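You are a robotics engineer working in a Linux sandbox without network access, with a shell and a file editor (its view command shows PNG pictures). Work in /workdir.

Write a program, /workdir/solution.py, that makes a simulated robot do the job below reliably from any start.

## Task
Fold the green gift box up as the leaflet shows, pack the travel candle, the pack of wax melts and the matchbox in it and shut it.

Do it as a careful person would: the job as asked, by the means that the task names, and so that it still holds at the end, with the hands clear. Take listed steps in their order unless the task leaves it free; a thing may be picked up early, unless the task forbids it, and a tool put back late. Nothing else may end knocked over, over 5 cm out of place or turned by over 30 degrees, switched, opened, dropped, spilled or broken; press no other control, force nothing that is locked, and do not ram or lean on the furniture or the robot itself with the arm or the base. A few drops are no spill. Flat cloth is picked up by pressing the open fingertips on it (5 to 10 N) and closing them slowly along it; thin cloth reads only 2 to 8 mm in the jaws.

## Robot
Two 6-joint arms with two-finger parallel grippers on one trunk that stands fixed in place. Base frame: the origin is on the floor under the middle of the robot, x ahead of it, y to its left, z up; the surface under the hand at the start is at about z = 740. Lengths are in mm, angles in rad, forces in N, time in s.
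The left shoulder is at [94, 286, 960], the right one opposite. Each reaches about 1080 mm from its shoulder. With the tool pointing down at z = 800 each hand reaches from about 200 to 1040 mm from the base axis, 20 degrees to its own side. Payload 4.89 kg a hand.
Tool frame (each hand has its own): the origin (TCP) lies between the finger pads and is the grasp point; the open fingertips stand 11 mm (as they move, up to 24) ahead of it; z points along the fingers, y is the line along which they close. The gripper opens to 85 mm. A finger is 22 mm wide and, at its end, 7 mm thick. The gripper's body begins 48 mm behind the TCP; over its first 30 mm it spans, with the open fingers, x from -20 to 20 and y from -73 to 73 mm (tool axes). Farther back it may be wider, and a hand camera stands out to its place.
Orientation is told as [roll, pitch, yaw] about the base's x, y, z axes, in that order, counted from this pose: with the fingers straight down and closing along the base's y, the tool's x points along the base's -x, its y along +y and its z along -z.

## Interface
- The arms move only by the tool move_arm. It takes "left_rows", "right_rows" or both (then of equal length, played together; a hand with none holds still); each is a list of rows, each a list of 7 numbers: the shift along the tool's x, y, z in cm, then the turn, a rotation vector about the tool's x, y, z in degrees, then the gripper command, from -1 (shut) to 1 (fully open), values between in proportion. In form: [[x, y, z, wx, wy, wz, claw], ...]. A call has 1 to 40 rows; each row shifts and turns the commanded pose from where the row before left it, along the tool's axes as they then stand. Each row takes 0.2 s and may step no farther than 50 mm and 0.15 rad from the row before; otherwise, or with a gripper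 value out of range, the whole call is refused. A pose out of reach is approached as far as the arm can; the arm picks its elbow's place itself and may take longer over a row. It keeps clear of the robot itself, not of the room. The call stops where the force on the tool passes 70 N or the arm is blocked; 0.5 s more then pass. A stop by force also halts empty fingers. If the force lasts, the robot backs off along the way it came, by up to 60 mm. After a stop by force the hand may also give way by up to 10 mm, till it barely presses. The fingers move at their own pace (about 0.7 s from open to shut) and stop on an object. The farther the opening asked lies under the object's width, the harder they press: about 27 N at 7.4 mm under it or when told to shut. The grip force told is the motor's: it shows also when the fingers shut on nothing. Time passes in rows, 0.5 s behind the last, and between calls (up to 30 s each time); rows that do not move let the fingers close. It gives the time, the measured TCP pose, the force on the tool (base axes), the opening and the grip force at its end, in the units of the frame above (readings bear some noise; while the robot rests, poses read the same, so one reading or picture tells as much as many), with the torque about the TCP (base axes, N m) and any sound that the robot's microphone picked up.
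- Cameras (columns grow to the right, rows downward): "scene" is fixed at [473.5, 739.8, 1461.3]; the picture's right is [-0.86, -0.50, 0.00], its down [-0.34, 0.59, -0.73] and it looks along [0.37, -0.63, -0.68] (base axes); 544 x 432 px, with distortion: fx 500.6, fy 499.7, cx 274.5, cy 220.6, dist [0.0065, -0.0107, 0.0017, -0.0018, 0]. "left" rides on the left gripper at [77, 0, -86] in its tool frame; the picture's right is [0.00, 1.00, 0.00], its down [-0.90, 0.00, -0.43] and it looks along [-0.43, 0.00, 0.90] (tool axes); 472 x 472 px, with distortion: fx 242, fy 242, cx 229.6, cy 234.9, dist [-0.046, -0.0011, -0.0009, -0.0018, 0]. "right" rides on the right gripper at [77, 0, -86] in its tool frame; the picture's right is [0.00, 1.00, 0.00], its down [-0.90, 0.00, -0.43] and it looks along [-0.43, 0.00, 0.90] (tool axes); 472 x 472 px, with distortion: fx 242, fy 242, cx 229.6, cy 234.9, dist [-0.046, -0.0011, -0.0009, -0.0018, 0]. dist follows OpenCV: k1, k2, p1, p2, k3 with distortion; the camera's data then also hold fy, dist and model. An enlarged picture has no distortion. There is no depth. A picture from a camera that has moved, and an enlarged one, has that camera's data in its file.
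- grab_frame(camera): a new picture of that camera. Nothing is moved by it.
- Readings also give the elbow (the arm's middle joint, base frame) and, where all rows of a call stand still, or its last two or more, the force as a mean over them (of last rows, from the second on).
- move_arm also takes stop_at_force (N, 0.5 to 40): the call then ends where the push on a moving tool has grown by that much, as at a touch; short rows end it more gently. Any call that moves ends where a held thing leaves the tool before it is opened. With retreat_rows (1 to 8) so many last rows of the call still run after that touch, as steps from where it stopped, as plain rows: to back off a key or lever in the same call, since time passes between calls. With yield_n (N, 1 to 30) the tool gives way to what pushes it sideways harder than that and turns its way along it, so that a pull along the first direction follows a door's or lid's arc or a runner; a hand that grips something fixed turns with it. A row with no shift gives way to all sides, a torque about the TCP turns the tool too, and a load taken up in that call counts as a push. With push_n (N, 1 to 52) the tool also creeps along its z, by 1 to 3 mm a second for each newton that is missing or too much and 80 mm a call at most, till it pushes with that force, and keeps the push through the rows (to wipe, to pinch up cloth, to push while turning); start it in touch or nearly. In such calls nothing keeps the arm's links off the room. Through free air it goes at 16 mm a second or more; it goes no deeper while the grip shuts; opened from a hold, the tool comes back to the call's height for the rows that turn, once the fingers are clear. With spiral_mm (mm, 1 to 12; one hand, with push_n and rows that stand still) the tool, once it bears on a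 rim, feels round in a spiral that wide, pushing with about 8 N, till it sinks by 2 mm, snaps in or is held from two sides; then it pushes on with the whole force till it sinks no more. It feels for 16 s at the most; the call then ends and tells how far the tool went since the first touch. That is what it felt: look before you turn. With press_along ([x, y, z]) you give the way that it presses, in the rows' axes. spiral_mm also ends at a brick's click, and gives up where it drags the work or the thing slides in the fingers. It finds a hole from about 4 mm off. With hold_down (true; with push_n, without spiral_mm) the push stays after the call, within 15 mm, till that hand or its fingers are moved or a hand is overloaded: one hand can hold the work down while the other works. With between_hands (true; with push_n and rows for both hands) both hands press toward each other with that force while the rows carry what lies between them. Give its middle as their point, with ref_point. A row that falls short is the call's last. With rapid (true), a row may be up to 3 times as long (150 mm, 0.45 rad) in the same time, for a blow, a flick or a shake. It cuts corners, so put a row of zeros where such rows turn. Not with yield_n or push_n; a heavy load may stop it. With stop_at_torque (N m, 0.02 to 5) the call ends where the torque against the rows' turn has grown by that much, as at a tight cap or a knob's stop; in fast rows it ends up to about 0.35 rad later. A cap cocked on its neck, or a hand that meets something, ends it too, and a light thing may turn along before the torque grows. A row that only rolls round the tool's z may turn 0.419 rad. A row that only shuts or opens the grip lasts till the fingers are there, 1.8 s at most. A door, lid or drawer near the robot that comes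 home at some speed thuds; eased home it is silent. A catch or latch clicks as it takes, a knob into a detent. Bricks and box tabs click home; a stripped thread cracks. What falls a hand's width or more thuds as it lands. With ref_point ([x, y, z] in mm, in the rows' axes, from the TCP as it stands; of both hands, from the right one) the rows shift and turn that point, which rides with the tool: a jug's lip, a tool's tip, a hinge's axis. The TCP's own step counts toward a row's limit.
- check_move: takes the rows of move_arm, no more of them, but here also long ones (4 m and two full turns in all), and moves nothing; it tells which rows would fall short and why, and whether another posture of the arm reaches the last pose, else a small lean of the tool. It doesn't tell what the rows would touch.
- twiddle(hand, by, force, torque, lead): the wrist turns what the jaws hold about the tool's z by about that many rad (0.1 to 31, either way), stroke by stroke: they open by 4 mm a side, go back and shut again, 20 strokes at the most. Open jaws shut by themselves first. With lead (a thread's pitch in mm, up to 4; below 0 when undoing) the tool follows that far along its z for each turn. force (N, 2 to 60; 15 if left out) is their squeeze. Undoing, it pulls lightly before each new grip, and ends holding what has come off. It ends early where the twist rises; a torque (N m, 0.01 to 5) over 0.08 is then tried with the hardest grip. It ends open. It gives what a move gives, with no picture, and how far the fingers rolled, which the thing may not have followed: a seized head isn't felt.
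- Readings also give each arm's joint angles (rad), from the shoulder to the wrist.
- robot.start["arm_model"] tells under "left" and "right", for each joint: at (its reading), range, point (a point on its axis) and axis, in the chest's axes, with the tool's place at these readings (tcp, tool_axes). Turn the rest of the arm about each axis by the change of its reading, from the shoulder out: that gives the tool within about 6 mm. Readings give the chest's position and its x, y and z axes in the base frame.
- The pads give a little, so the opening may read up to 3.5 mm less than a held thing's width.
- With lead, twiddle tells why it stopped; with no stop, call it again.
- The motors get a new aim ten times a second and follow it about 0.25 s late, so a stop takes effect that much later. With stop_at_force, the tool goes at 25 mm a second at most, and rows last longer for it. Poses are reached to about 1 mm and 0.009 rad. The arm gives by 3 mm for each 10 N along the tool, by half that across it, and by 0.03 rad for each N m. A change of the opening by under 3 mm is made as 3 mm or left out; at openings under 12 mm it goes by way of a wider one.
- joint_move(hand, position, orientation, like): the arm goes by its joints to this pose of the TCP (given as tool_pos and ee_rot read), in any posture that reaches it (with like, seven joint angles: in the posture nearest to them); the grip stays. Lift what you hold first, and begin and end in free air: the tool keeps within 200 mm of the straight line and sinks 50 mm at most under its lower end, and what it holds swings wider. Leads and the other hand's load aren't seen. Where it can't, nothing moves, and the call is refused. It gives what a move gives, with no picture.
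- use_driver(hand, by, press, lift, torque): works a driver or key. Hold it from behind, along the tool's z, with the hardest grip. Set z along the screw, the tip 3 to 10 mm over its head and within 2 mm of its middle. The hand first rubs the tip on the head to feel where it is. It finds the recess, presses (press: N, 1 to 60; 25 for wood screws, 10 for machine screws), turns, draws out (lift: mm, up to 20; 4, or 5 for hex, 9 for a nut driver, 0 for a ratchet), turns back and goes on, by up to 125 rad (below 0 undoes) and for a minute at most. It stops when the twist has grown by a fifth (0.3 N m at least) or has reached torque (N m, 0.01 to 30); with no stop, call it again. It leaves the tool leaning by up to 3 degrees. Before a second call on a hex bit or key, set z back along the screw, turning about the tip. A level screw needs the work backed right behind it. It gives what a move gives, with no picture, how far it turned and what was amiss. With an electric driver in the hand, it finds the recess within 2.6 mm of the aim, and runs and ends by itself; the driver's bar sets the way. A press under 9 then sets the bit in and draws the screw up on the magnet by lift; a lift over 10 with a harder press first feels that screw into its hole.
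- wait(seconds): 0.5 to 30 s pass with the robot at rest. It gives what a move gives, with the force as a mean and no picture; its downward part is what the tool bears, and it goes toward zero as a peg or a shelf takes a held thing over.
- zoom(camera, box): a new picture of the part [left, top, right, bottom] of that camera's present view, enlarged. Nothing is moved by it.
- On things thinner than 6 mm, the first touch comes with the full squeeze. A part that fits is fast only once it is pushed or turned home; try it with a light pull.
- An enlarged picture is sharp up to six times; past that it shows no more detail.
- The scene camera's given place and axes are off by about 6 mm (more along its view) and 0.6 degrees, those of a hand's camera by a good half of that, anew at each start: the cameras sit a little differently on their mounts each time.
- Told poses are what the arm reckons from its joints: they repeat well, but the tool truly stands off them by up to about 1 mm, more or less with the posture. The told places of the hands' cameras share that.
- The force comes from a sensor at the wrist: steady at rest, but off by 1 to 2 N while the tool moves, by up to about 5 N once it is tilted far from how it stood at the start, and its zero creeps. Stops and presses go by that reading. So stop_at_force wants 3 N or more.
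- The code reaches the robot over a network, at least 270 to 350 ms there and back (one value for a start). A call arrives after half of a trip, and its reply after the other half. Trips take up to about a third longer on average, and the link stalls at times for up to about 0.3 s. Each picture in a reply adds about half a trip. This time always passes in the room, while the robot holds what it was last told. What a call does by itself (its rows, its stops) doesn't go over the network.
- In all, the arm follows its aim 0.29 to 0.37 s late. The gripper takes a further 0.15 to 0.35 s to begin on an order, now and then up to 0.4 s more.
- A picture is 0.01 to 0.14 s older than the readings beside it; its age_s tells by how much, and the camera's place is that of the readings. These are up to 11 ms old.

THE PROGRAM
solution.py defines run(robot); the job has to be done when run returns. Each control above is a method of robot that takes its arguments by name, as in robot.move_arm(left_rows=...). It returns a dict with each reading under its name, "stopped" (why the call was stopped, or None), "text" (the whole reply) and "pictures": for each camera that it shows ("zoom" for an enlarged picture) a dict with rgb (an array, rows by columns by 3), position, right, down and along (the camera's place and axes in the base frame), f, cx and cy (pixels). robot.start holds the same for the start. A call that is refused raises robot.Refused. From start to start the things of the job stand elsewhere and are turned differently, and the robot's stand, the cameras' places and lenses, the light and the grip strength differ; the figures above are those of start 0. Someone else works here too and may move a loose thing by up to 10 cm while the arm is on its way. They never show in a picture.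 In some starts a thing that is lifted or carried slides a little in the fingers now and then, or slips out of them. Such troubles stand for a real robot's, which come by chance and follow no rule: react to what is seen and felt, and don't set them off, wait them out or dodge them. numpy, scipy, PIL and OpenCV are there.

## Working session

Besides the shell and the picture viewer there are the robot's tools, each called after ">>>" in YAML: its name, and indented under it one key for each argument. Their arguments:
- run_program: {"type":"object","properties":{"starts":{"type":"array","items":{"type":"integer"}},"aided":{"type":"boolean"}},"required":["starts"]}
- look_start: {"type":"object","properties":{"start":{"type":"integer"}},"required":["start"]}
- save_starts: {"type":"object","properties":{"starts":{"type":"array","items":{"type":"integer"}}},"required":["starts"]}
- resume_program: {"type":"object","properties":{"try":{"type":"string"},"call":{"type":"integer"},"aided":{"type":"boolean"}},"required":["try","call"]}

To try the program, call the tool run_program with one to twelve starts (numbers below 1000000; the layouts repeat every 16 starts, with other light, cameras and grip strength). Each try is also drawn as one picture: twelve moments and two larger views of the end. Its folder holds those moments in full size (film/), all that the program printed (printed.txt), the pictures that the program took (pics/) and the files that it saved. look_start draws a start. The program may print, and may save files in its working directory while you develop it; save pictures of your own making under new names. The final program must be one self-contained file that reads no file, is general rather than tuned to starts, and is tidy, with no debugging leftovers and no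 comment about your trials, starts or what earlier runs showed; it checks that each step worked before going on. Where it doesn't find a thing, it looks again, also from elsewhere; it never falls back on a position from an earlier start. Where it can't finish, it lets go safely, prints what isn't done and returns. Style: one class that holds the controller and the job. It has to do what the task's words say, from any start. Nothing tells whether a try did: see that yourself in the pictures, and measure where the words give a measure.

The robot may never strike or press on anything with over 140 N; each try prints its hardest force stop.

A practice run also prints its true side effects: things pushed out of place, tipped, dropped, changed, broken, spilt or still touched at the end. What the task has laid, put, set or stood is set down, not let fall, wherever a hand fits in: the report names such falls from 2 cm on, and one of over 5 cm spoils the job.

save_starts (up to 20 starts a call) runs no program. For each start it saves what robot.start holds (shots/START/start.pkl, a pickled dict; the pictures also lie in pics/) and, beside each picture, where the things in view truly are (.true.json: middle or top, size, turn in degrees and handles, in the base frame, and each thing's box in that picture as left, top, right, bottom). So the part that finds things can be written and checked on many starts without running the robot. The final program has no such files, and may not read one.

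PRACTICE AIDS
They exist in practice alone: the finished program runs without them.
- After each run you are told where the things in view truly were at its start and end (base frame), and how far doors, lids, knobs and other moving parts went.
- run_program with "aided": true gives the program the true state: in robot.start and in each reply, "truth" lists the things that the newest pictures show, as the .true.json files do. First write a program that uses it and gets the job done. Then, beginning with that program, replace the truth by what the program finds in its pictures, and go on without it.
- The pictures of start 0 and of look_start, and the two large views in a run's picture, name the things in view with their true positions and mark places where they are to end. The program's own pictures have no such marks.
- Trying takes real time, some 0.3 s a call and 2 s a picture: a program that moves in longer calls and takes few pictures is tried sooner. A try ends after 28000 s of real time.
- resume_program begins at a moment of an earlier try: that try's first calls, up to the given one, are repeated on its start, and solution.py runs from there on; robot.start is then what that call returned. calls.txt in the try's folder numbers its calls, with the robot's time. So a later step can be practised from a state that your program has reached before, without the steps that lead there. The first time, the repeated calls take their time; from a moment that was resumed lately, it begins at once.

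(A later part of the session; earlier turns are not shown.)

```bash
cd /workdir; cat parts/a_head.py parts/b_paths.py
```

```text
"""Folds a roll-end gift box from its flat blank, packs three things in it and shuts it."""
import itertools
import re

import cv2
import numpy as np
from scipy.optimize import least_squares
from scipy.spatial import cKDTree
from scipy.spatial.transform import Rotation

HANDS = ("left", "right")
SIDE = {"left": -1, "right": 1}
OTHER = {"left": "right", "right": "left"}
TOOL_DOWN = np.diag([-1.0, 1.0, -1.0])
X, Y, UP = np.eye(3)
TABLE_Z = 740.0
# The upper corner of the kitchen counter, with some margin, from the near left corner of the table's top.
COUNTER = np.array([177.0, -328.0, 185.0])

# The left arm; the right one is its mirror image.
ARM_BASE, UPPER_ARM, FOREARM, NECK, HAND = np.array([60.0, 420.0, 960.0]), 425.0, 392.0, 100.0, 242.0
SHOULDER_INSET, FOREARM_INSET, WRIST_INSET = 138.0, 7.0, 134.0
JOINT_LOW, JOINT_HIGH = np.array([[-2.9, -1.6, 0.22, -1.1, 0.3, -3.0], [2.9, 1.9, 2.75, 4.7, 2.84, 3.0]])
LEVERS = np.array([850.0, 850.0, 600.0, 300.0, 270.0, 100.0])
HAND_CAMERA = np.array([77.0, 0.0, -86.0])

# The things in packing order: length, width, height, where each is set down and how far it is then pushed aside.
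CANDLE, MELTS, MATCHBOX = "travel candle", "pack of wax melts", "matchbox"
THINGS = {
    CANDLE: dict(size=(56, 56, 26), place=(18, 12), push=(27, 5), bite=11, offset=0),
    MELTS: dict(size=(72, 40, 18), place=(-26, 4), push=(-26, 0), bite=11, offset=0),
    MATCHBOX: dict(size=(56, 36, 17), place=(-4, -14), push=None, bite=9, offset=4),
}

LABEL = 47.0

# The box, in its own frame: origin under the middle of its floor, x to the right, y towards the lid.
CARD = 1.5
HALF_X, HALF_Y, WALL = 90.7, 53.6, 60.0
EAR_X, WING_X, RIM = 88.4, 82.5, 4.7
LID_Y, TUCK_Y, BALANCE_Y = 113.6, 218.1, 57.0
OVERHANG, KNEE = 28.0, 32.0
STAGES = ("edge", "tipping", "ears", "first wall", "second wall", "closing")


def both_halves(half):
    return half + [(-x, y) for x, y in reversed(half)]


def strip(x0, y0, x1, y1):
    return [(x0, -y0), (x1, -y1), (x1, y1), (x0, y0)]


def blank_panels():
    """For each panel of the flat blank: the panel it hangs on, a point on its crease, the way it points, its outline."""
    ear = [(EAR_X, 56.5), (133, 56.5), (137, 60), (137, 97.5), (113.5, 111.5), (EAR_X, 112.5)]
    wing = [(WING_X, 114.5), (95, 118), (105, 123.5), (122, 141), (135.5, 159), (135.5, 195), (WING_X, 214)]
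    tuck = [(78.5, TUCK_Y), (78.5, 252), (76, 262), (68, 270.5), (57, 273.5)]
    panels = {
        "floor": (None, (0, 0), (0, 1), both_halves([(HALF_X, -HALF_Y), (HALF_X, HALF_Y)])),
        "front": ("floor", (0, -HALF_Y), (0, -1), both_halves([(EAR_X, -HALF_Y), (EAR_X, -113), (10, -113), (7, -105)])),
        "back": ("floor", (0, HALF_Y), (0, 1), both_halves([(EAR_X, HALF_Y), (EAR_X, LID_Y)])),
        "lid": ("back", (0, LID_Y), (0, 1), both_halves([(83.5, LID_Y), (83.5, TUCK_Y)])),
        "tuck": ("lid", (0, TUCK_Y), (0, 1), both_halves(tuck)),
    }
    for hand, side in SIDE.items():
        for name, parent, crease, outline in [
                ("front ear", "front", EAR_X, [(x, -y) for x, y in ear]), ("back ear", "back", EAR_X, ear),
                ("outer", "floor", HALF_X, strip(HALF_X, 54.5, 150.8, 54.5)),
                ("rim", hand + " outer", 150.8, strip(150.8, 54.5, 155.5, 52)),
                ("inner", hand + " rim", 155.5, strip(155.5, 51.5, 215, 48.5)), ("wing", "lid", WING_X, wing)]:
            panels[f"{hand} {name}"] = parent, (side * crease, 0), (side, 0), [(side * x, y) for x, y in outline]
    return panels


PANELS = blank_panels()


def vec(*values):
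    return np.array(values, float)


def unit(v):
    return np.asarray(v, float) / np.linalg.norm(v, axis=-1, keepdims=True)


def dot(a, b):
    return np.sum(a * b, axis=-1)


def sin(degrees):
    return np.sin(np.radians(degrees))


def cos(degrees):
    return np.cos(np.radians(degrees))


def wrap(degrees):
    return (degrees + 180) % 360 - 180


def turn(axis, degrees):
    return cv2.Rodrigues(unit(axis) * np.radians(degrees))[0]


def rigid(position=(0, 0, 0), axes=np.eye(3)):
    pose = np.eye(4)
    pose[:3, :3], pose[:3, 3] = axes, position
    return pose


def flat(x, y, heading=0.0, z=0.0):
    return rigid((x, y, z), turn(UP, heading))


def hinge(point, axis, degrees):
    """The motion that turns space about a line."""
    axes = turn(axis, degrees)
    return rigid(np.asarray(point, float) - axes @ point, axes)


def carry(pose, points):
    return np.asarray(points, float) @ pose[:3, :3].T + pose[:3, 3]


def within(frame, pose):
    """A pose as seen from a frame."""
    return np.linalg.solve(frame, pose)


def shifted(pose, by):
    return rigid(by) @ pose


def backed(pose, by):
    return pose @ rigid((0, 0, -by))


def heading_of(pose):
    return np.degrees(np.arctan2(pose[1, 0], pose[0, 0]))


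def gap(a, b):
    return np.linalg.norm(a[:3, 3] - b[:3, 3])


def turn_between(a, b):
    return Rotation.from_matrix(a[:3, :3].T @ b[:3, :3]).as_rotvec()


def blend(a, b, share):
    return rigid(a[:3, 3] + share * (b[:3, 3] - a[:3, 3]), a[:3, :3] @ cv2.Rodrigues(share * turn_between(a, b))[0])


def tip_ahead(opening):
    """How far the fingertips stand ahead of the tool's origin."""
    return np.interp(opening, [0, 20, 40, 60, 85], [24, 24, 22.2, 18.6, 11])


def tool(tip, along, camera, opening=0.0, finger=None):
    """The tool pose that points along `along`, camera to the side of `camera`, with `tip` between the
    fingertips or, given `finger`, at the inner edge of the fingertip that lies on that side."""
    z = unit(along)
    x = unit(np.asarray(camera, float) - z * (z @ camera))
    y = np.cross(z, x)
    origin = np.asarray(tip, float) - tip_ahead(opening) * z
    if finger is not None:
        origin = origin - np.sign(y @ finger) * y * opening / 2
    return rigid(origin, np.column_stack([x, y, z]))


def touching(panel, spot, along, camera):
    """The pose of a shut hand whose fingertips touch the outer face of a panel at `spot` (as on the flat blank)."""
    pose = tool((0, 0, 0), along, camera)
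    corners = carry(pose, [(x * sx, y * sy, z) for sx in (-1, 1) for sy in (-1, 1)
                           for x, y, z in ((11, 0, 24), (11, 5.8, 24), (7, 13, 17.5))])
    inward = panel[:3, 2]
    depth = corners @ inward
    weights = np.exp((depth - depth.max()) / 2.5)
    contact = weights @ corners / weights.sum()
    contact += inward * (depth.max() - contact @ inward)
    return shifted(pose, carry(panel, (*spot, 0)) - contact)


def folded(name, angles):
    """Where a panel of the flat blank goes when the creases stand at `angles`."""
    parent, crease, (dx, dy), _ = PANELS[name]
    if parent is None:
        return np.eye(4)
    return folded(parent, angles) @ hinge((*crease, CARD / 2), (dy, -dx, 0), angles.get(name, 0.0))


def outline_of(name):
    return np.array([(x, y, CARD / 2) for x, y in PANELS[name][3]])


def edge_points(name, spacing):
    """Points along a panel's outline, and the outline's direction at each."""
    points, ways, corners = [], [], outline_of(name)
    for a, b in zip(corners, np.roll(corners, -1, 0)):
        count = max(1, round(np.linalg.norm(b - a) / spacing))
        points += [a + (b - a) * (k + 0.5) / count for k in range(count)]
        ways += [unit(b - a)] * count
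    return np.array(points), np.array(ways)


def face_points(name):
    """Points all over a panel."""
    edge = edge_points(name, 12)[0]
    return np.vstack([edge.mean(0) + share * (edge - edge.mean(0)) for share in (1.0, 0.7, 0.35)])


EDGES = {name: edge_points(name, 5) for name in PANELS}
FACES = {name: face_points(name) for name in PANELS}


def card_points(angles):
    return np.vstack([carry(folded(name, angles), points) for name, points in FACES.items()])


def solve_arm(hand, poses):
    """The elbow-up joint angles for tool poses; a row of NaN for a pose out of reach."""
    poses = np.reshape(poses, (-1, 4, 4)) * vec(1, -SIDE[hand], 1, 1)[:, None]
    x, z = poses[:, :3, 0], poses[:, :3, 2]
    wrist = poses[:, :3, 3] - HAND * z - ARM_BASE
    with np.errstate(invalid="ignore"):
        bearing = np.arctan2(wrist[:, 1], wrist[:, 0]) + np.arcsin(WRIST_INSET / np.hypot(wrist[:, 0], wrist[:, 1]))
        out = np.outer(np.cos(bearing), X) + np.outer(np.sin(bearing), Y)
        across = np.cross(UP, out)
        neck = unit(np.cross(z, across))
        far, high = dot(wrist - NECK * neck, out), (wrist - NECK * neck)[:, 2]
        elbow = np.arccos((far ** 2 + high ** 2 - UPPER_ARM ** 2 - FOREARM ** 2) / (2 * UPPER_ARM * FOREARM))
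        shoulder = np.arctan2(far, high) - np.arctan2(FOREARM * np.sin(elbow), UPPER_ARM + FOREARM * np.cos(elbow))
        joints = np.column_stack([-bearing, shoulder, elbow, shoulder + elbow + np.arctan2(neck[:, 2], dot(neck, out)),
                                  np.arccos(-dot(z, across)), np.arctan2(dot(np.cross(neck, x), z), -dot(neck, x))])
    joints[~((joints > JOINT_LOW) & (joints < JOINT_HIGH)).all(1)] = np.nan
    return joints


def place_arm(hand, joints, opening=85.0):
    """The tool poses at these joint angles, and for each the balls (x, y, z, radius) that enclose the arm."""
    bearing, shoulder, elbow, pitch, tilt, roll = np.reshape(joints, (-1, 6)).T[:, :, None]
    out = np.cos(bearing) * X - np.sin(bearing) * Y
    across = np.cross(UP, out)
    start = ARM_BASE - SHOULDER_INSET * across
    bend = start + UPPER_ARM * (np.sin(shoulder) * out + np.cos(shoulder) * UP)
    inner_bend = bend + (SHOULDER_INSET - FOREARM_INSET) * across
    end = inner_bend + FOREARM * (np.sin(shoulder + elbow) * out + np.cos(shoulder + elbow) * UP)
    nape = end - (WRIST_INSET - FOREARM_INSET) * across
    neck = np.cos(pitch - shoulder - elbow) * out + np.sin(pitch - shoulder - elbow) * UP
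    z = np.sin(tilt) * np.cross(across, neck) - np.cos(tilt) * across
    x = np.sin(roll) * np.cross(z, neck) - np.cos(roll) * neck
    y, tcp = np.cross(z, x), nape + NECK * neck + HAND * z
    links = [(start, bend, 62, 6), (bend - 20 * across, inner_bend, 62, 3), (inner_bend, end, 48, 8),
             (end + 15 * across, nape, 45, 4), (nape - 20 * neck, nape + NECK * neck, 45, 3),
             (tcp - 275 * z, tcp - 100 * z, 43, 6), (tcp - 35 * x - 102 * z, tcp + 78 * x - 100 * z, 24, 4),
             (tcp - 50 * y - 66 * z, tcp + 50 * y - 66 * z, 25, 4)]
    for way in (-1, 1):
        tip = tcp + way * (opening / 2 + 3) * y + (tip_ahead(opening) - 10) * z
        links.append((tip, tip + way * 7 * y - 42 * z, 13, 3))
    mirror = vec(1, -SIDE[hand], 1)
    balls = np.concatenate([np.dstack([np.linspace(a, b, count, axis=1) * mirror, np.full((len(a), count), radius)])
                            for a, b, radius, count in links], axis=1)
    poses = np.tile(np.eye(4), (len(tcp), 1, 1))
    poses[:, :3] = np.stack([x * mirror, np.cross(z * mirror, x * mirror), z * mirror, tcp * mirror], axis=2)
    return poses, balls


def swept(hand, poses):
    """The balls that enclose the arm at any of these tool poses."""
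    balls = place_arm(hand, solve_arm(hand, poses))[1].reshape(-1, 4)
    return balls[~np.isnan(balls[:, 0])]


def as_balls(points, radius):
    return np.c_[points, np.full(len(points), radius)]


def room_between(balls, others):
    """For each posture of an arm, the least distance to any of the other balls."""
    others = np.reshape(others, (-1, 4))
    apart = np.linalg.norm(balls[:, :, None, :3] - others[:, :3], axis=3) - balls[:, :, None, 3] - others[:, 3]
    return apart.min(axis=(1, 2))


def reachable(hand, poses):
    return not np.isnan(solve_arm(hand, poses)).any()


def camera_pose(picture):
    return rigid(picture["position"], np.column_stack([picture[axis] for axis in ("right", "down", "along")]))


def is_card(colour):
    return (colour[..., 0] < -0.17) & (colour[..., 1] < -0.08)


def is_wood(colour):
    red, blue, value = np.moveaxis(colour, -1, 0)
    return (red > 0) & (red < 0.6) & (blue < -0.25) & (value > 30) & (red - blue > np.interp(value, [80, 180], [0.6, 0.42]))


def is_thing(name, colour, shade):
    """The melts are purple, the matchbox is red, and the candle tin has a white label on top. In the shade all is
    darker and warmer."""
    red, blue, value = np.moveaxis(colour, -1, 0)
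    if name == MELTS:
        return (red > 0.08) & (blue > 0.18 - shade) & (value > 40 - 50 * shade)
    if name == MATCHBOX:
        return (red > 0.58 + shade / 2) & (blue > -0.5 - shade) & (red + blue > 0.3) & (value > 50 - 80 * shade)
    return (red > -0.09) & (red < 0.17 + shade) & (blue > -0.27 - shade) & (blue < 0.11) & (value > 105 - 250 * shade)


def grid(xs, ys, z=0.0):
    return np.dstack([*np.meshgrid(xs, ys), np.full((len(ys), len(xs)), z)])


def disc(radius):
    return cv2.getStructuringElement(cv2.MORPH_ELLIPSE, (2 * round(radius) + 1,) * 2)


# Hand poses in the box's frame.

def table_pin(hand, panel):
    """Shut fingertips just over the floor or the tuck flap of the flat card, the hand leaning to its own side."""
    x, y, lean = {"floor": (55, 22, -0.2), "tuck": (62, 255, 0.3)}[panel]
    return tool((SIDE[hand] * x, y, 7), (-0.8 * SIDE[hand], -lean, -1), -Y)


def front_grip(hand, angle=90.0, tipped=0.0):
    """The hand holds the front wall at `angle`, with the floor `tipped` about its back crease."""
    side = SIDE[hand]
    grip = tool((35 * side, -HALF_Y - 23, CARD / 2), (-side * sin(25), cos(25), 0), side * X)
    return hinge((0, HALF_Y, CARD / 2), -X, tipped) @ folded("front", {"front": angle}) @ grip


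def tipping_path(hand):
    """The floor is tipped over until the back crease is folded far enough to stay up."""
    return [shifted(front_grip(hand, 50 - 68 * tipped / 140, tipped), (1 + sin(tipped)) * UP) for tipped in range(0, 141, 10)]


def ear_path(hand, wall):
    """The fingertips sweep an ear round to 160 degrees, from where it springs back to a right angle."""
    side, way = SIDE[hand], {"front": -1, "back": 1}[wall]
    name, path = f"{hand} {wall} ear", []
    for angle in range(-35, 161, 15):
        if wall == "back":
            # The hand turns its narrow side to the lid's wing, which swings forward with the back wall.
            stand, lean = 60, np.interp(angle, [0, 80, 130, 160], [0.1, -0.65, -0.65, -0.55])
            out, roll = np.interp(angle, [70, 130], [1.15, 0.8]), np.interp(angle, [15, 120], [0, 85])
        else:
            stand, lean, out, roll = 90, np.interp(angle, [0, 160], [0.2, -0.1]), 0.45, 0
        panel = folded(name, {wall: stand, name: angle})
        pose = touching(panel, (side * (EAR_X + 36), way * (HALF_Y + 26)), (-side * out, -way * lean, -1),
                        (side * cos(roll), -sin(roll), 0))
        path.append(shifted(pose, UP * max(0.0, 17 - carry(pose, (0, 0, 24))[2])))
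    return [shifted(path[0], (side * 50, 0, 40) if wall == "back" else 70 * UP)] + path


def ear_grip(hand, angle):
    """The hand holds the back wall at `angle` by its ear."""
    side, name = SIDE[hand], hand + " back ear"
    grip = tool((side * (EAR_X + 22), HALF_Y + 26, CARD / 2), (-side * sin(34), -cos(34), 0), side * X)
    return folded(name, {"back": angle, name: 90}) @ grip


def tilting_motions(towards, swing):
    """The box is tilted over the crease of a side wall, which then stands off the table. A hand that would run out
    of reach swings the box round meanwhile."""
    side = SIDE[towards]
    return [flat(0, 0, -side * swing * share, 1) @ hinge((side * HALF_X, 0, 0), side * Y, 55 * share)
            for share in np.linspace(0, 1, 6)]


def side_wall_path(hand):
    """The fingertips go under the side wall and push it upright."""
    side, path = SIDE[hand], []
    for outer, curl, spot in [(12, 0, 262), (12, 0, 200), (30, 3, 200), (45, 12, 195), (55, 12, 170), (65, 0, 140),
                              (80, 0, 134), (91, 0, 134)]:
        angles = {hand + " outer": outer, hand + " rim": curl, hand + " inner": curl}
        panel = folded(hand + (" inner" if spot > 155 else " outer"), angles)
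        path.append(touching(panel, (side * spot, 0), (-side * sin(48), 0, -cos(48)), -Y))
    path[0][2, 3] = path[1][2, 3] = path[1][2, 3] + 3
    return path


def rolling_path(hand):
    """Poses and openings: one finger rolls the inner wall over while the other backs the outer wall."""
    side, path = SIDE[hand], []
    for outer, curl in [(42, 0), (56, 2), (70, 12), (82, 22), (88, 30)] + [(90, c) for c in (38, 45, 52, 59, 66, 72)]:
        angles = {hand + " outer": outer, hand + " rim": curl, hand + " inner": curl}
        tip = carry(folded(hand + " inner", angles), (side * np.interp(curl, [45, 60], [199, 204]), -4, 0))
        tilt = np.interp(curl, [45, 72], [48, 0])
        opening = max((HALF_X + CARD / 2 - side * tip[0]) / cos(tilt), 58 if curl < 45 else 0)
        path.append((tool(tip, (-side * sin(tilt), 0, -cos(tilt)), -Y, opening, UP - side * X), opening))
    for opening in (28, 21, 14, 6):
        path.append((tool((side * (HALF_X + CARD / 2), -4, tip[2]), -UP, -Y, opening, side * X), opening))
    return path


def wall_grip(hand, height=26.0):
    """The hand holds a finished side wall."""
    return tool((SIDE[hand] * (HALF_X - RIM / 2), -12, height), (0, sin(22), -cos(22)), -Y)


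def rim_press(hand, lean):
    """The fingertips rest on a side wall's rim; leaning out, they leave the lid room to pass."""
    side = SIDE[hand]
    out = np.interp(lean, [10, 25], [-3, 6])
    return tool((side * (HALF_X + CARD / 2 + out * cos(lean)), -12 * (lean > 10), 61.7 - out * sin(lean)),
                (-side * sin(lean), 0, -cos(lean)), side * X)


def thing_grip(name, heading=0.0, lean=10.0):
    """Pose and opening of a hand that holds a thing, in the frame of the thing's middle. As they are left out,
    `heading` and `lean` give the grip for packing."""
    thing = THINGS[name]
    length, width, height = thing["size"]
    across = length if heading % 180 else width
    tip = (thing["offset"] * (across == width), 0, max(height - thing["bite"], 3 + 11 * abs(sin(lean))) - height / 2)
    return flat(0, 0, heading) @ tool(tip, (-sin(lean), 0, -cos(lean)), X, across), across


def thing_grips(name, leans, step):
    return [thing_grip(name, heading, lean) for lean in leans for heading in range(0, 360, 30 if name == CANDLE else step)]


def packing_path(name):
    """The thing comes in over the front wall, under the lid's overhang, and down to its place."""
    thing = THINGS[name]
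    pose = flat(*thing["place"], -90, CARD + thing["size"][2] / 2) @ thing_grip(name)[0]
    y = thing["place"][1]
    return [shifted(pose, by) for by in ((0, -35 - y, 90), (0, -max(0, y), 62), (0, 0, 8), (0, 0, 0))]


def pushing_path(name):
    """One open finger pushes the thing aside, while the hand tilts to keep the other clear of the wall."""
    thing = THINGS[name]
    (x, y), (dx, dy), (_, width, height) = thing["place"], thing["push"], thing["size"]
    side, lean = np.sign(dx), turn(X, 10)
    return [tool((x - side * (width / 2 + 3.5 * (tilt == 0)) + dx * share, y + dy * share,
                  CARD + height - thing["bite"] + 2 * share),
                 lean @ (side * sin(tilt) * X - cos(tilt) * UP), lean @ -Y, width + 7, -side * X)
            for share, tilt in ((0, 0), (0, 9), (0.25, 16), (0.5, 22), (0.75, 27), (1, 31))]


def wing_path(hand):
    """The fingertips sweep a wing of the upright lid round, from where it springs back to a right angle."""
    side, name, path = SIDE[hand], hand + " wing", []
    for angle in range(-28, 153, 15):
        lean = np.interp(angle, [0, 60, 120], [0.4, -0.1, -0.7])
        path.append(touching(folded(name, {"back": 87, name: angle}), (side * (WING_X + 42), LID_Y + 48),
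                             (-side * 1.2, -lean, -1), side * X))
    return [shifted(path[0], (side * 50, 0, 30))] + path


def tuck_fork(hand, lid, tuck):
    """The jaws straddle the tuck flap."""
    grip = tool((SIDE[hand] * 45, TUCK_Y + 20, CARD / 2), -Y, SIDE[hand] * X)
    return folded("tuck", {"back": 87, "lid": lid, "tuck": tuck}) @ grip


def tuck_path(hand, lid=0.0, tuck=0.0):
    """The jaws fold the tuck flap to a right angle, and bend the lid back meanwhile."""
    return [tuck_fork(hand, *angles) for angles in np.linspace((lid, tuck), (-24, 90), 8)]


def curling_path(hand, lid=0.0, tuck=55.0):
    """The front finger bears on the tuck flap, curls it against the lid's spring, and leads it down behind the front
    wall, while the rear finger takes the lid along."""
    path = []
    for lid, tuck, lean in ((lid, tuck, 5), (max(lid, 18), tuck + 4, 8), (max(lid, 30), 68, 10), (max(lid, 36), 80, 14),
                            (max(lid, 39), 95, 17), (41, 110, 15), (43, 120, 8), (51, 120, 16), (59, 120, 24), (66, 118, 32)):
        tip = carry(folded("tuck", {"back": 90, "lid": lid, "tuck": tuck}), (SIDE[hand] * 30, TUCK_Y + 30, 0))
        path.append(tool(tip, (0, sin(lean), -cos(lean)), SIDE[hand] * X, KNEE, -Y))
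    return [shifted(path[0], 30 * UP)] + path


def lid_path(hand):
    """The hand turns about its rear finger, so that the front one lifts off the tuck flap, and pushes the lid down."""
    path = []
    for lid, lean in ((67, 20), (68, 5), (69, -10), (70, -20), (78, -20), (86, -16)):
        tip = carry(folded("lid", {"back": 90, "lid": lid}), (SIDE[hand] * 30, TUCK_Y - 24, 0))
        path.append(tool(tip, (0, sin(lean), -cos(lean)), SIDE[hand] * X, KNEE, Y))
    return path


def poses_of(path):
    return np.array([step[0] if isinstance(step, tuple) else step for step in path])


def moved(frame, path):
    return [(frame @ step[0], step[1]) if isinstance(step, tuple) else frame @ step for step in path]


# What the two hands do at the same time, stage by stage, for choosing where the box is to lie.

def edge_stage(holder):
    grip, pin = front_grip(holder, 30), table_pin(OTHER[holder], "floor")
    return [{holder: [backed(grip, 45), grip, front_grip(holder, 50)], OTHER[holder]: [shifted(pin, 30 * UP), pin]}]


def tipping_stage(holder):
    pin = table_pin(OTHER[holder], "tuck")
    return [{holder: tipping_path(holder), OTHER[holder]: [shifted(pin, 30 * UP), pin]}]


def ear_stage(holder):
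    scenes = [{holder: [front_grip(holder, 10, 80), front_grip(holder, 142)]},
              {hand: [front_grip(hand), backed(front_grip(hand), 55)] for hand in HANDS}]
    return scenes + [{OTHER[hand]: [front_grip(OTHER[hand])], hand: ear_path(hand, "back") + ear_path(hand, "front")}
                     for hand in HANDS]


def first_wall_stage(hand, swing):
    other = OTHER[hand]
    return [{other: [motion @ front_grip(other) for motion in tilting_motions(hand, swing)]},
            {other: [front_grip(other)], hand: side_wall_path(hand)},
            {other: [backed(ear_grip(other, 62), 50), ear_grip(other, 62), ear_grip(other, 89)]},
            {other: [ear_grip(other, 89)], hand: rolling_path(hand) + [backed(wall_grip(hand), 55)]}]


def second_wall_stage(hand):
    other = OTHER[hand]
    return [{other: [motion @ wall_grip(other) for motion in tilting_motions(hand, 0)]},
            {other: [wall_grip(other)], hand: side_wall_path(hand) + rolling_path(hand)}]


def closing_stage(closer):
    holder = OTHER[closer]
    return [{closer: [backed(wall_grip(closer), 60), wall_grip(closer)], holder: wing_path(holder)},
            {holder: [backed(wall_grip(holder), 60), wall_grip(holder)],
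             closer: wing_path(closer) + tuck_path(closer) + [backed(tuck_fork(closer, *angles), 50) for angles in ((0, 0), (8, 52))]},
            {holder: [shifted(rim_press(holder, 25), 40 * UP), rim_press(holder, 25)],
             closer: curling_path(closer) + lid_path(closer)},
            {closer: [pose for name in THINGS for pose in packing_path(name)]},
            *({hand: [shifted(rim_press(hand, 10), 30 * UP)]} for hand in HANDS)]
```

```bash
cd /workdir; cat parts/c_move.py parts/e_plan.py parts/z_run.py
```

```text
class GiftBoxJob:
    """A step that fails for good raises RuntimeError."""

    def __init__(self, robot):
        self.robot = robot
        self.now = robot.start
        self.aim = {hand: self.pose(hand) for hand in HANDS}
        self.jaw = {hand: min(85.0, self.now[hand + "_opening"]) for hand in HANDS}
        self.busy, self.yielding = set(), set()
        self.load = dict.fromkeys(HANDS)
        self.clicks = 0
        self.mount = {camera: np.eye(4) for camera in ("scene", *HANDS)}
        self.calibrated = False
        self.first_pictures = robot.start["pictures"]
        self.on_hand = {hand: within(self.pose(hand), camera_pose(self.first_pictures[hand])) for hand in HANDS}
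        # Until the table is seen, all that lies ahead at its height counts as solid.
        self.table, self.ends, self.clutter = flat(300, 0, -90, TABLE_Z), vec(-700, 700), None
        self.box, self.angles = None, {}
        self.things, self.packed = {}, []
        self.places, self.holder, self.closer, self.swing = {}, None, None, None

    # ------------------------------------------------------------------ moving

    def pose(self, hand):
        axes = Rotation.from_euler("xyz", self.now[hand + "_ee_rot"]).as_matrix() @ TOOL_DOWN
        return rigid(self.now[hand + "_tool_pos"], axes)

    def joints(self, hand):
        return np.delete(self.now[hand + "_joint angles"], 2)

    def arm(self, hand):
        return place_arm(hand, self.joints(hand), self.jaw[hand])[1]

    def go(self, hand, *path, step=30.0, twist=0.12, **options):
        """Moves through poses or (pose, opening) pairs; None stands still for a row.
        Returns whether the end was reached without a touch or the loss of the load."""
        goals, pose, opening = [], self.aim[hand], self.jaw[hand]
        for entry in path:
            goal, width = entry if isinstance(entry, tuple) else (entry, opening)
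            goal = pose if goal is None else goal
            need = max(gap(pose, goal) / step, np.linalg.norm(turn_between(pose, goal)) / twist)
            count = max(1, int(np.ceil(need - 1e-6)))
            goals += [(blend(pose, goal, k / count), opening + (width - opening) * k / count) for k in range(1, count + 1)]
            pose, opening = goal, width
        if hand not in self.yielding:
            self.make_way(OTHER[hand], swept(hand, [pose for pose, _ in goals[::-2]]))
        for first in range(0, len(goals), 40):
            stopped, row = self.send(hand, goals[first:first + 40], options)
            if not stopped:
                continue
            if "left the tool" in stopped:
                # Card that slides off the pads counts as lost, too.
                rest = goals[first + row - 1:]
                return not self.load[hand] and self.go(hand, *rest, step=step * 1.05, twist=twist * 1.05, **options)
            if "stop_at_force" in options:
                return False
            raise RuntimeError(f"the {hand} hand was {stopped}")
        return True

    def send(self, hand, goals, options):
        """Plays up to 40 rows and keeps track of the commanded pose. Returns why and in which row it stopped."""
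        poses = [self.aim[hand]] + [pose for pose, _ in goals]
        rows = [[*map(float, within(a, b)[:3, 3] / 10), *map(float, np.degrees(turn_between(a, b))),
                 float(np.clip(opening / 42.5 - 1, -1, 1))] for a, (b, opening) in zip(poses, goals)]
        self.take_reply(self.robot.move_arm(**{hand + "_rows": rows}, **options))
        stopped, at, row = self.now["stopped"], self.pose(hand), len(goals)
        self.aim[hand] = poses[-1]
        if stopped:
            named = re.search(r"row (\d+)", stopped)
            row = min(int(named.group(1)), row) if named else 1
            a, line = poses[row - 1], poses[row][:3, 3] - poses[row - 1][:3, 3]
            on_line = "row's line" in stopped and line @ line > 0.01
            self.aim[hand] = shifted(a, line * ((at - a)[:3, 3] @ line) / (line @ line)) if on_line else at
        elif hand + " hand out of reach" in self.now["text"]:
            self.aim[hand] = at
        elif "push_n" in options:
            self.aim[hand] = rigid(at[:3, 3] - 5 * UP, poses[-1][:3, :3])
        self.jaw[hand] = goals[row - 1][1]
        return stopped, row

    def take_reply(self, reply):
        self.now = reply
        self.clicks += sum(sounds.count("click") for sounds in re.findall(r"heard:(.*)", reply["text"]))

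    def settle(self, hand):
        """In free air, the commanded pose is the measured one."""
        at = self.pose(hand)
        self.aim[hand] = blend(self.aim[hand], at, 1.0 if gap(at, self.aim[hand]) > 1.6 else 0.3)

    def set_jaw(self, hand, opening):
        self.go(hand, (None, opening), None, None)

    def withdraw(self, hand, by=55.0, up=0.0, opening=None):
        if opening is not None:
            self.set_jaw(hand, opening)
        self.go(hand, shifted(backed(self.aim[hand], by), up * UP))
        self.settle(hand)
        self.busy.discard(hand)

    def press(self, hand, newtons, *path, **options):
        """Presses down on what lies under the fingertips, along a path if one is given."""
        down = self.aim[hand][:3, :3].T @ -UP
        return self.go(hand, *(path or [None] * 5), push_n=newtons, press_along=down.tolist(), **options)

    def wait(self, seconds):
        self.take_reply(self.robot.wait(seconds=seconds))

    def room(self, balls, near=()):
        """For each posture, the arm's least distance to the furniture, the robot's beam and the points `near`."""
        radius, outer = balls[..., 3], np.arange(balls.shape[1]) >= 17
        x, y, z = np.moveaxis(carry(np.linalg.inv(self.table), balls[..., :3]), -1, 0)
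        inside = np.minimum(x - self.ends[0], self.ends[1] - x)
        apart = [np.linalg.norm(np.maximum(0, [-inside, -y, z]), axis=0) + 25 * (radius < 20),
                 np.linalg.norm(np.maximum(0, np.dstack([x - self.ends[0], y, z]) - COUNTER), axis=2),
                 np.where(outer, np.hypot(*np.maximum(0, [balls[..., 0] - 175, balls[..., 2] - 798])), np.inf),
                 np.where(np.arange(balls.shape[1]) >= 24, inside + 60, np.inf)]
        if self.clutter is not None:
            apart.append(np.hypot(self.clutter.query(np.dstack([x, y]))[0], np.maximum(0, z - 290)))
        if len(near):
            apart.append(cKDTree(near).query(balls[..., :3], distance_upper_bound=150)[0])
        return (np.min(apart, axis=0) - radius).min(1)

    def loose_points(self, without=None):
        """Points on the card and on the things that lie about."""
        points = [] if self.box is None else [carry(self.box, card_points(self.angles))]
        corners = np.array(list(itertools.product(np.linspace(-0.5, 0.5, 5), (-0.5, 0, 0.5), (0.5,))))
        points += [carry(pose, corners * THINGS[name]["size"]) for name, pose in self.things.items() if name != without]
        return np.vstack(points + [np.zeros((0, 3))])

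    def route(self, hand, goal, opening, beside):
        """Postures that lead to the goal clear of everything, `beside` being the other arm; or None."""
        def ways_out(pose):
            inward = unit(ARM_BASE * (1, -SIDE[hand], 0) - pose[:3, 3] * (1, 1, 0))
            joints = solve_arm(hand, [shifted(backed(pose, back), up * UP + pull * inward) for back, up, pull in (
                (0, 0, 0), (60, 0, 0), (0, 60, 0), (0, 140, 0), (0, 230, 0), (60, 100, 0), (0, 70, 70), (0, 170, 130))])
            return joints[~np.isnan(joints[:, 0])]

        def postures(corners):
            return np.vstack([corners[:1]] + [np.linspace(a, b, int(abs(b - a) @ LEVERS / 25) + 2)[1:]
                                              for a, b in zip(corners, corners[1:])])

        def is_clear(joints):
            poses, balls = place_arm(hand, joints, max(opening, self.jaw[hand]))
            if self.load[hand]:
                balls = np.hstack([balls, np.c_[poses[:, :3] @ (0, 0, 24, 1), np.full(len(poses), 38)][:, None]])
            room = self.room(balls, near)
            gone = np.r_[0, np.cumsum(np.linalg.norm(np.diff(balls[:, 24:, :3], axis=0), axis=2).max(1))]

            def enough(room):
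                return (room > np.minimum(22, np.minimum(room[0] + gone / 5, room[-1] + (gone[-1] - gone) / 5)) - 4).all()
            return enough(room) and (beside is None or enough(room_between(balls, beside)))

        start, end, near = self.joints(hand), solve_arm(hand, goal)[0], self.loose_points(self.load[hand])
        pairs = list(itertools.product([start, *ways_out(self.aim[hand])[1:]], ways_out(goal)))
        random = np.random.default_rng(0)
        detours = [(a, (a + b) / 2 + random.normal(0, 0.35, 6) * (1, 1, 1, 1, 0.6, 0.3), b)
                   for a, b in (pairs[k] for k in random.integers(len(pairs), size=250))]
        for choices in (pairs, [way for way in detours if ((way[1] > JOINT_LOW) & (way[1] < JOINT_HIGH)).all()]):
            for corners in sorted((np.array([start, *via, end]) for via in choices),
                                  key=lambda corners: (abs(np.diff(corners, axis=0)) @ LEVERS).sum()):
                if is_clear(postures(corners)):
                    return [postures(leg) for leg in zip(corners, corners[1:]) if abs(leg[1] - leg[0]).max() > 0.01]
        return None

    def travel(self, hand, goal, opening=None, then=()):
        """Goes to a pose by a clear way. An idle other arm first makes way for this and for the poses `then`."""
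        opening = self.jaw[hand] if opening is None else opening
        other, ahead = OTHER[hand], solve_arm(hand, poses_of([goal, *then]))
        if np.isnan(ahead).any():
            raise RuntimeError(f"the {hand} hand cannot reach its work")
        if other not in self.busy:
            legs = self.route(hand, goal, opening, None) or []
            self.make_way(other, place_arm(hand, np.vstack([ahead] + [leg[::3] for leg in legs]))[1])
        legs = self.route(hand, goal, opening, self.arm(other))
        if legs is None:
            raise RuntimeError(f"the {hand} hand has no clear way")
        return self.follow(hand, legs, goal, opening)

    def follow(self, hand, legs, goal, opening):
        path, step = [], 30 if self.load[hand] else 45
        for leg in legs:
            poses = place_arm(hand, leg)[0]
            rows = np.cumsum([0] + [max(gap(a, b) / step, np.linalg.norm(turn_between(a, b)) / 0.13)
                                    for a, b in zip(poses, poses[1:])])
            marks = np.interp(np.linspace(0, rows[-1], int(rows[-1] * 1.05) + 2)[1:], rows, np.arange(len(leg)))
            path += [*place_arm(hand, leg[0] + np.outer(marks / (len(leg) - 1), leg[-1] - leg[0]))[0], None]
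        path = path[:-2] + [goal, goal]
        path = path[:len(path) // 2] + [(pose, opening) for pose in path[len(path) // 2:]]
        arrived = self.go(hand, *path, step=step, twist=0.13)
        if arrived and gap(self.pose(hand), goal) > 12:
            raise RuntimeError(f"the {hand} hand did not arrive")
        self.settle(hand)
        if arrived and gap(self.aim[hand], goal) > 1.5:
            return self.go(hand, goal)
        return arrived

    def make_way(self, hand, balls):
        """Moves an idle arm out of the way of the other arm's coming postures."""
        if hand in self.busy or not len(balls) or room_between(self.arm(hand), balls)[0] > 15:
            return
        spots = itertools.product(np.arange(self.ends[0] + 180, self.ends[1], 70), (-220, -140, -60, 40, 160, 280), (200, 300, 420))
        joints = solve_arm(hand, [tool(spot, -UP, ARM_BASE * (1, -SIDE[hand], 1) - spot) for spot in carry(self.table, list(spots))])
        joints = joints[joints[:, 2] > 0.5]
        rests, arms = place_arm(hand, joints)
        near, beside = self.loose_points(), self.arm(OTHER[hand])
        for margin in (70, 25):
            roomy = (k for k in np.argsort(abs(joints - self.joints(hand)) @ LEVERS) if min(
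                room_between(arms[[k]], balls), room_between(arms[[k]], beside), self.room(arms[[k]], near) + 30) > margin)
            for k in itertools.islice(roomy, 0, 24, 3):
                legs = self.route(hand, rests[k], self.jaw[hand], beside)
                if legs is not None:
                    self.yielding.add(hand)
                    self.follow(hand, legs, rests[k], self.jaw[hand])
                    self.yielding.clear()
                    return


    # ------------------------------------------------------------------ planning

    def ease(self, box, scenes):
        """The least margin, in reach or in room, that the scenes leave the arms with the box at this pose."""
        margin, postures = 28.0, []
        for scene in scenes:
            postures.append({hand: solve_arm(hand, box @ poses) for hand, poses in scene.items()})
            for joints in postures[-1].values():
                if np.isnan(joints).any() or np.ptp(joints[:, 5]) > 4:
                    return -np.inf
                margin = min(margin, 1.5 * (UPPER_ARM + FOREARM) * (1 - np.cos(joints[:, 2].min() / 2)))
        for scene in postures:
            arms = [place_arm(hand, joints[[*range(0, len(joints), 2), -1]], 0)[1][:, :30] for hand, joints in scene.items()]
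            margin = min(margin, *(self.room(arm).min() for arm in arms))
            if len(arms) == 2:
                margin = min(margin, *(room_between(a[:, :24], b).min() for a, b in (arms, arms[::-1])))
        return margin

    def best_place(self, variants, last, ys, headings, support):
        """The cost, the box pose (x, y, heading on the table) and the variant of a stage that suit the arms best.
        `variants` gives cost and scenes for each key; the card's points `support` must lie on the table."""
        variants = {key: (cost, [{hand: poses_of(path) for hand, path in scene.items()} for scene in scenes])
                    for key, (cost, scenes) in variants.items()}
        choices = []
        for place in itertools.product(np.arange(self.ends[0] + 240, self.ends[1] - 240, 30), ys, headings):
            x, y, heading = place
            if carry(flat(*place), [(*point, 0) for point in support])[:, 1].min() > 5:
                cost = abs(x - last[0]) / 80 + abs(y - ys[0]) / 30 + abs(heading) / 25 + (place != last)
                choices += [(cost + variants[key][0], place, key) for key in variants]
        best = np.inf, last, None
        for cost, place, key in sorted(choices):
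            if cost >= best[0]:
                break
            margin = self.ease(self.table @ flat(*place), variants[key][1])
            if margin > 3 and cost + (28 - margin) / 3 < best[0]:
                best = cost + (28 - margin) / 3, place, key
        return best

    def plan(self):
        """Chooses where the blank is gripped at the table's edge, where it is tipped, where each stage of the folding
        is done, and which hand holds it first and which shuts it."""
        ys, headings, options = (105, 90, 120, 78, 68), range(-80, 81, 5), []
        for holder in HANDS:
            work = [(0, (within(self.table, self.box)[0, 3],))]
            for variants, corner in (({0: (0, ear_stage(holder))}, (65, -10)),
                                     ({swing: (swing / 20, first_wall_stage(holder, swing)) for swing in (0, 30, 65)}, (65, -10)),
                                     ({0: (0, second_wall_stage(OTHER[holder]))}, (65, -10)),
                                     ({closer: (0, closing_stage(closer)) for closer in HANDS}, (HALF_X, -40))):
                work.append(self.best_place(variants, work[-1][1], ys, headings, both_halves([corner])))
            tip = self.best_place({0: (0, tipping_stage(holder))}, work[1][1], (0, -20, 30, -38), np.arange(-75, 76, 7.5),
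                                  both_halves([(30, HALF_Y), (62, 255)]))
            edge = self.best_place({0: (0, edge_stage(holder))}, work[1][1], (HALF_Y - OVERHANG,), (0,), [(0, 0)])
            options.append((sum(stage[0] for stage in (edge, tip, *work)), holder, edge, tip, *work[1:]))
        cost, self.holder, *stages = min(options)
        if np.isinf(cost):
            raise RuntimeError("the table has no place where both hands can fold the box")
        self.places = {name: self.table @ flat(*stage[1]) for name, stage in zip(STAGES, stages)}
        self.swing, self.closer = stages[3][2], stages[5][2]

    # ------------------------------------------------------------------ the job

    def steps(self):
        return [("find the blank and the things", self.survey), ("take up the blank", self.take_blank),
                ("raise the front and back walls", self.raise_walls), ("fold the ears in", self.fold_ears),
                ("raise the side walls and roll the inner walls in", self.fold_side_walls),
                ("pack the things", self.pack_things), ("fold the lid's wings", self.fold_wings),
                ("fold the tuck flap", self.fold_tuck), ("shut the lid", self.shut_lid)]

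    def stand_clear(self):
        """Sets down what is still carried, lets go of the box and lifts the hands away."""
        for hand in HANDS:
            try:
                if self.load[hand]:
                    self.go(hand, shifted(self.aim[hand], (TABLE_Z - self.aim[hand][2, 3]) * UP), step=4, stop_at_force=4)
                    self.let_go(hand, min(85, self.jaw[hand] + 12))
                elif hand in self.busy or self.aim[hand][2, 3] < TABLE_Z + 100:
                    self.withdraw(hand, 50, 15, max(self.jaw[hand], 26))
            except (RuntimeError, self.robot.Refused) as trouble:
                print(f"The {hand} hand is not clear: {trouble}.")

    def run(self):
        steps = self.steps()
        try:
            while steps:
                steps[0][1]()
                steps.pop(0)
            print("The box is folded, packed and shut.")
        except (RuntimeError, self.robot.Refused) as trouble:
            print(f"Stopped, as {trouble}. Not done: {'; '.join(what for what, _ in steps)}.")
        self.stand_clear()


def run(robot):
    GiftBoxJob(robot).run()
```

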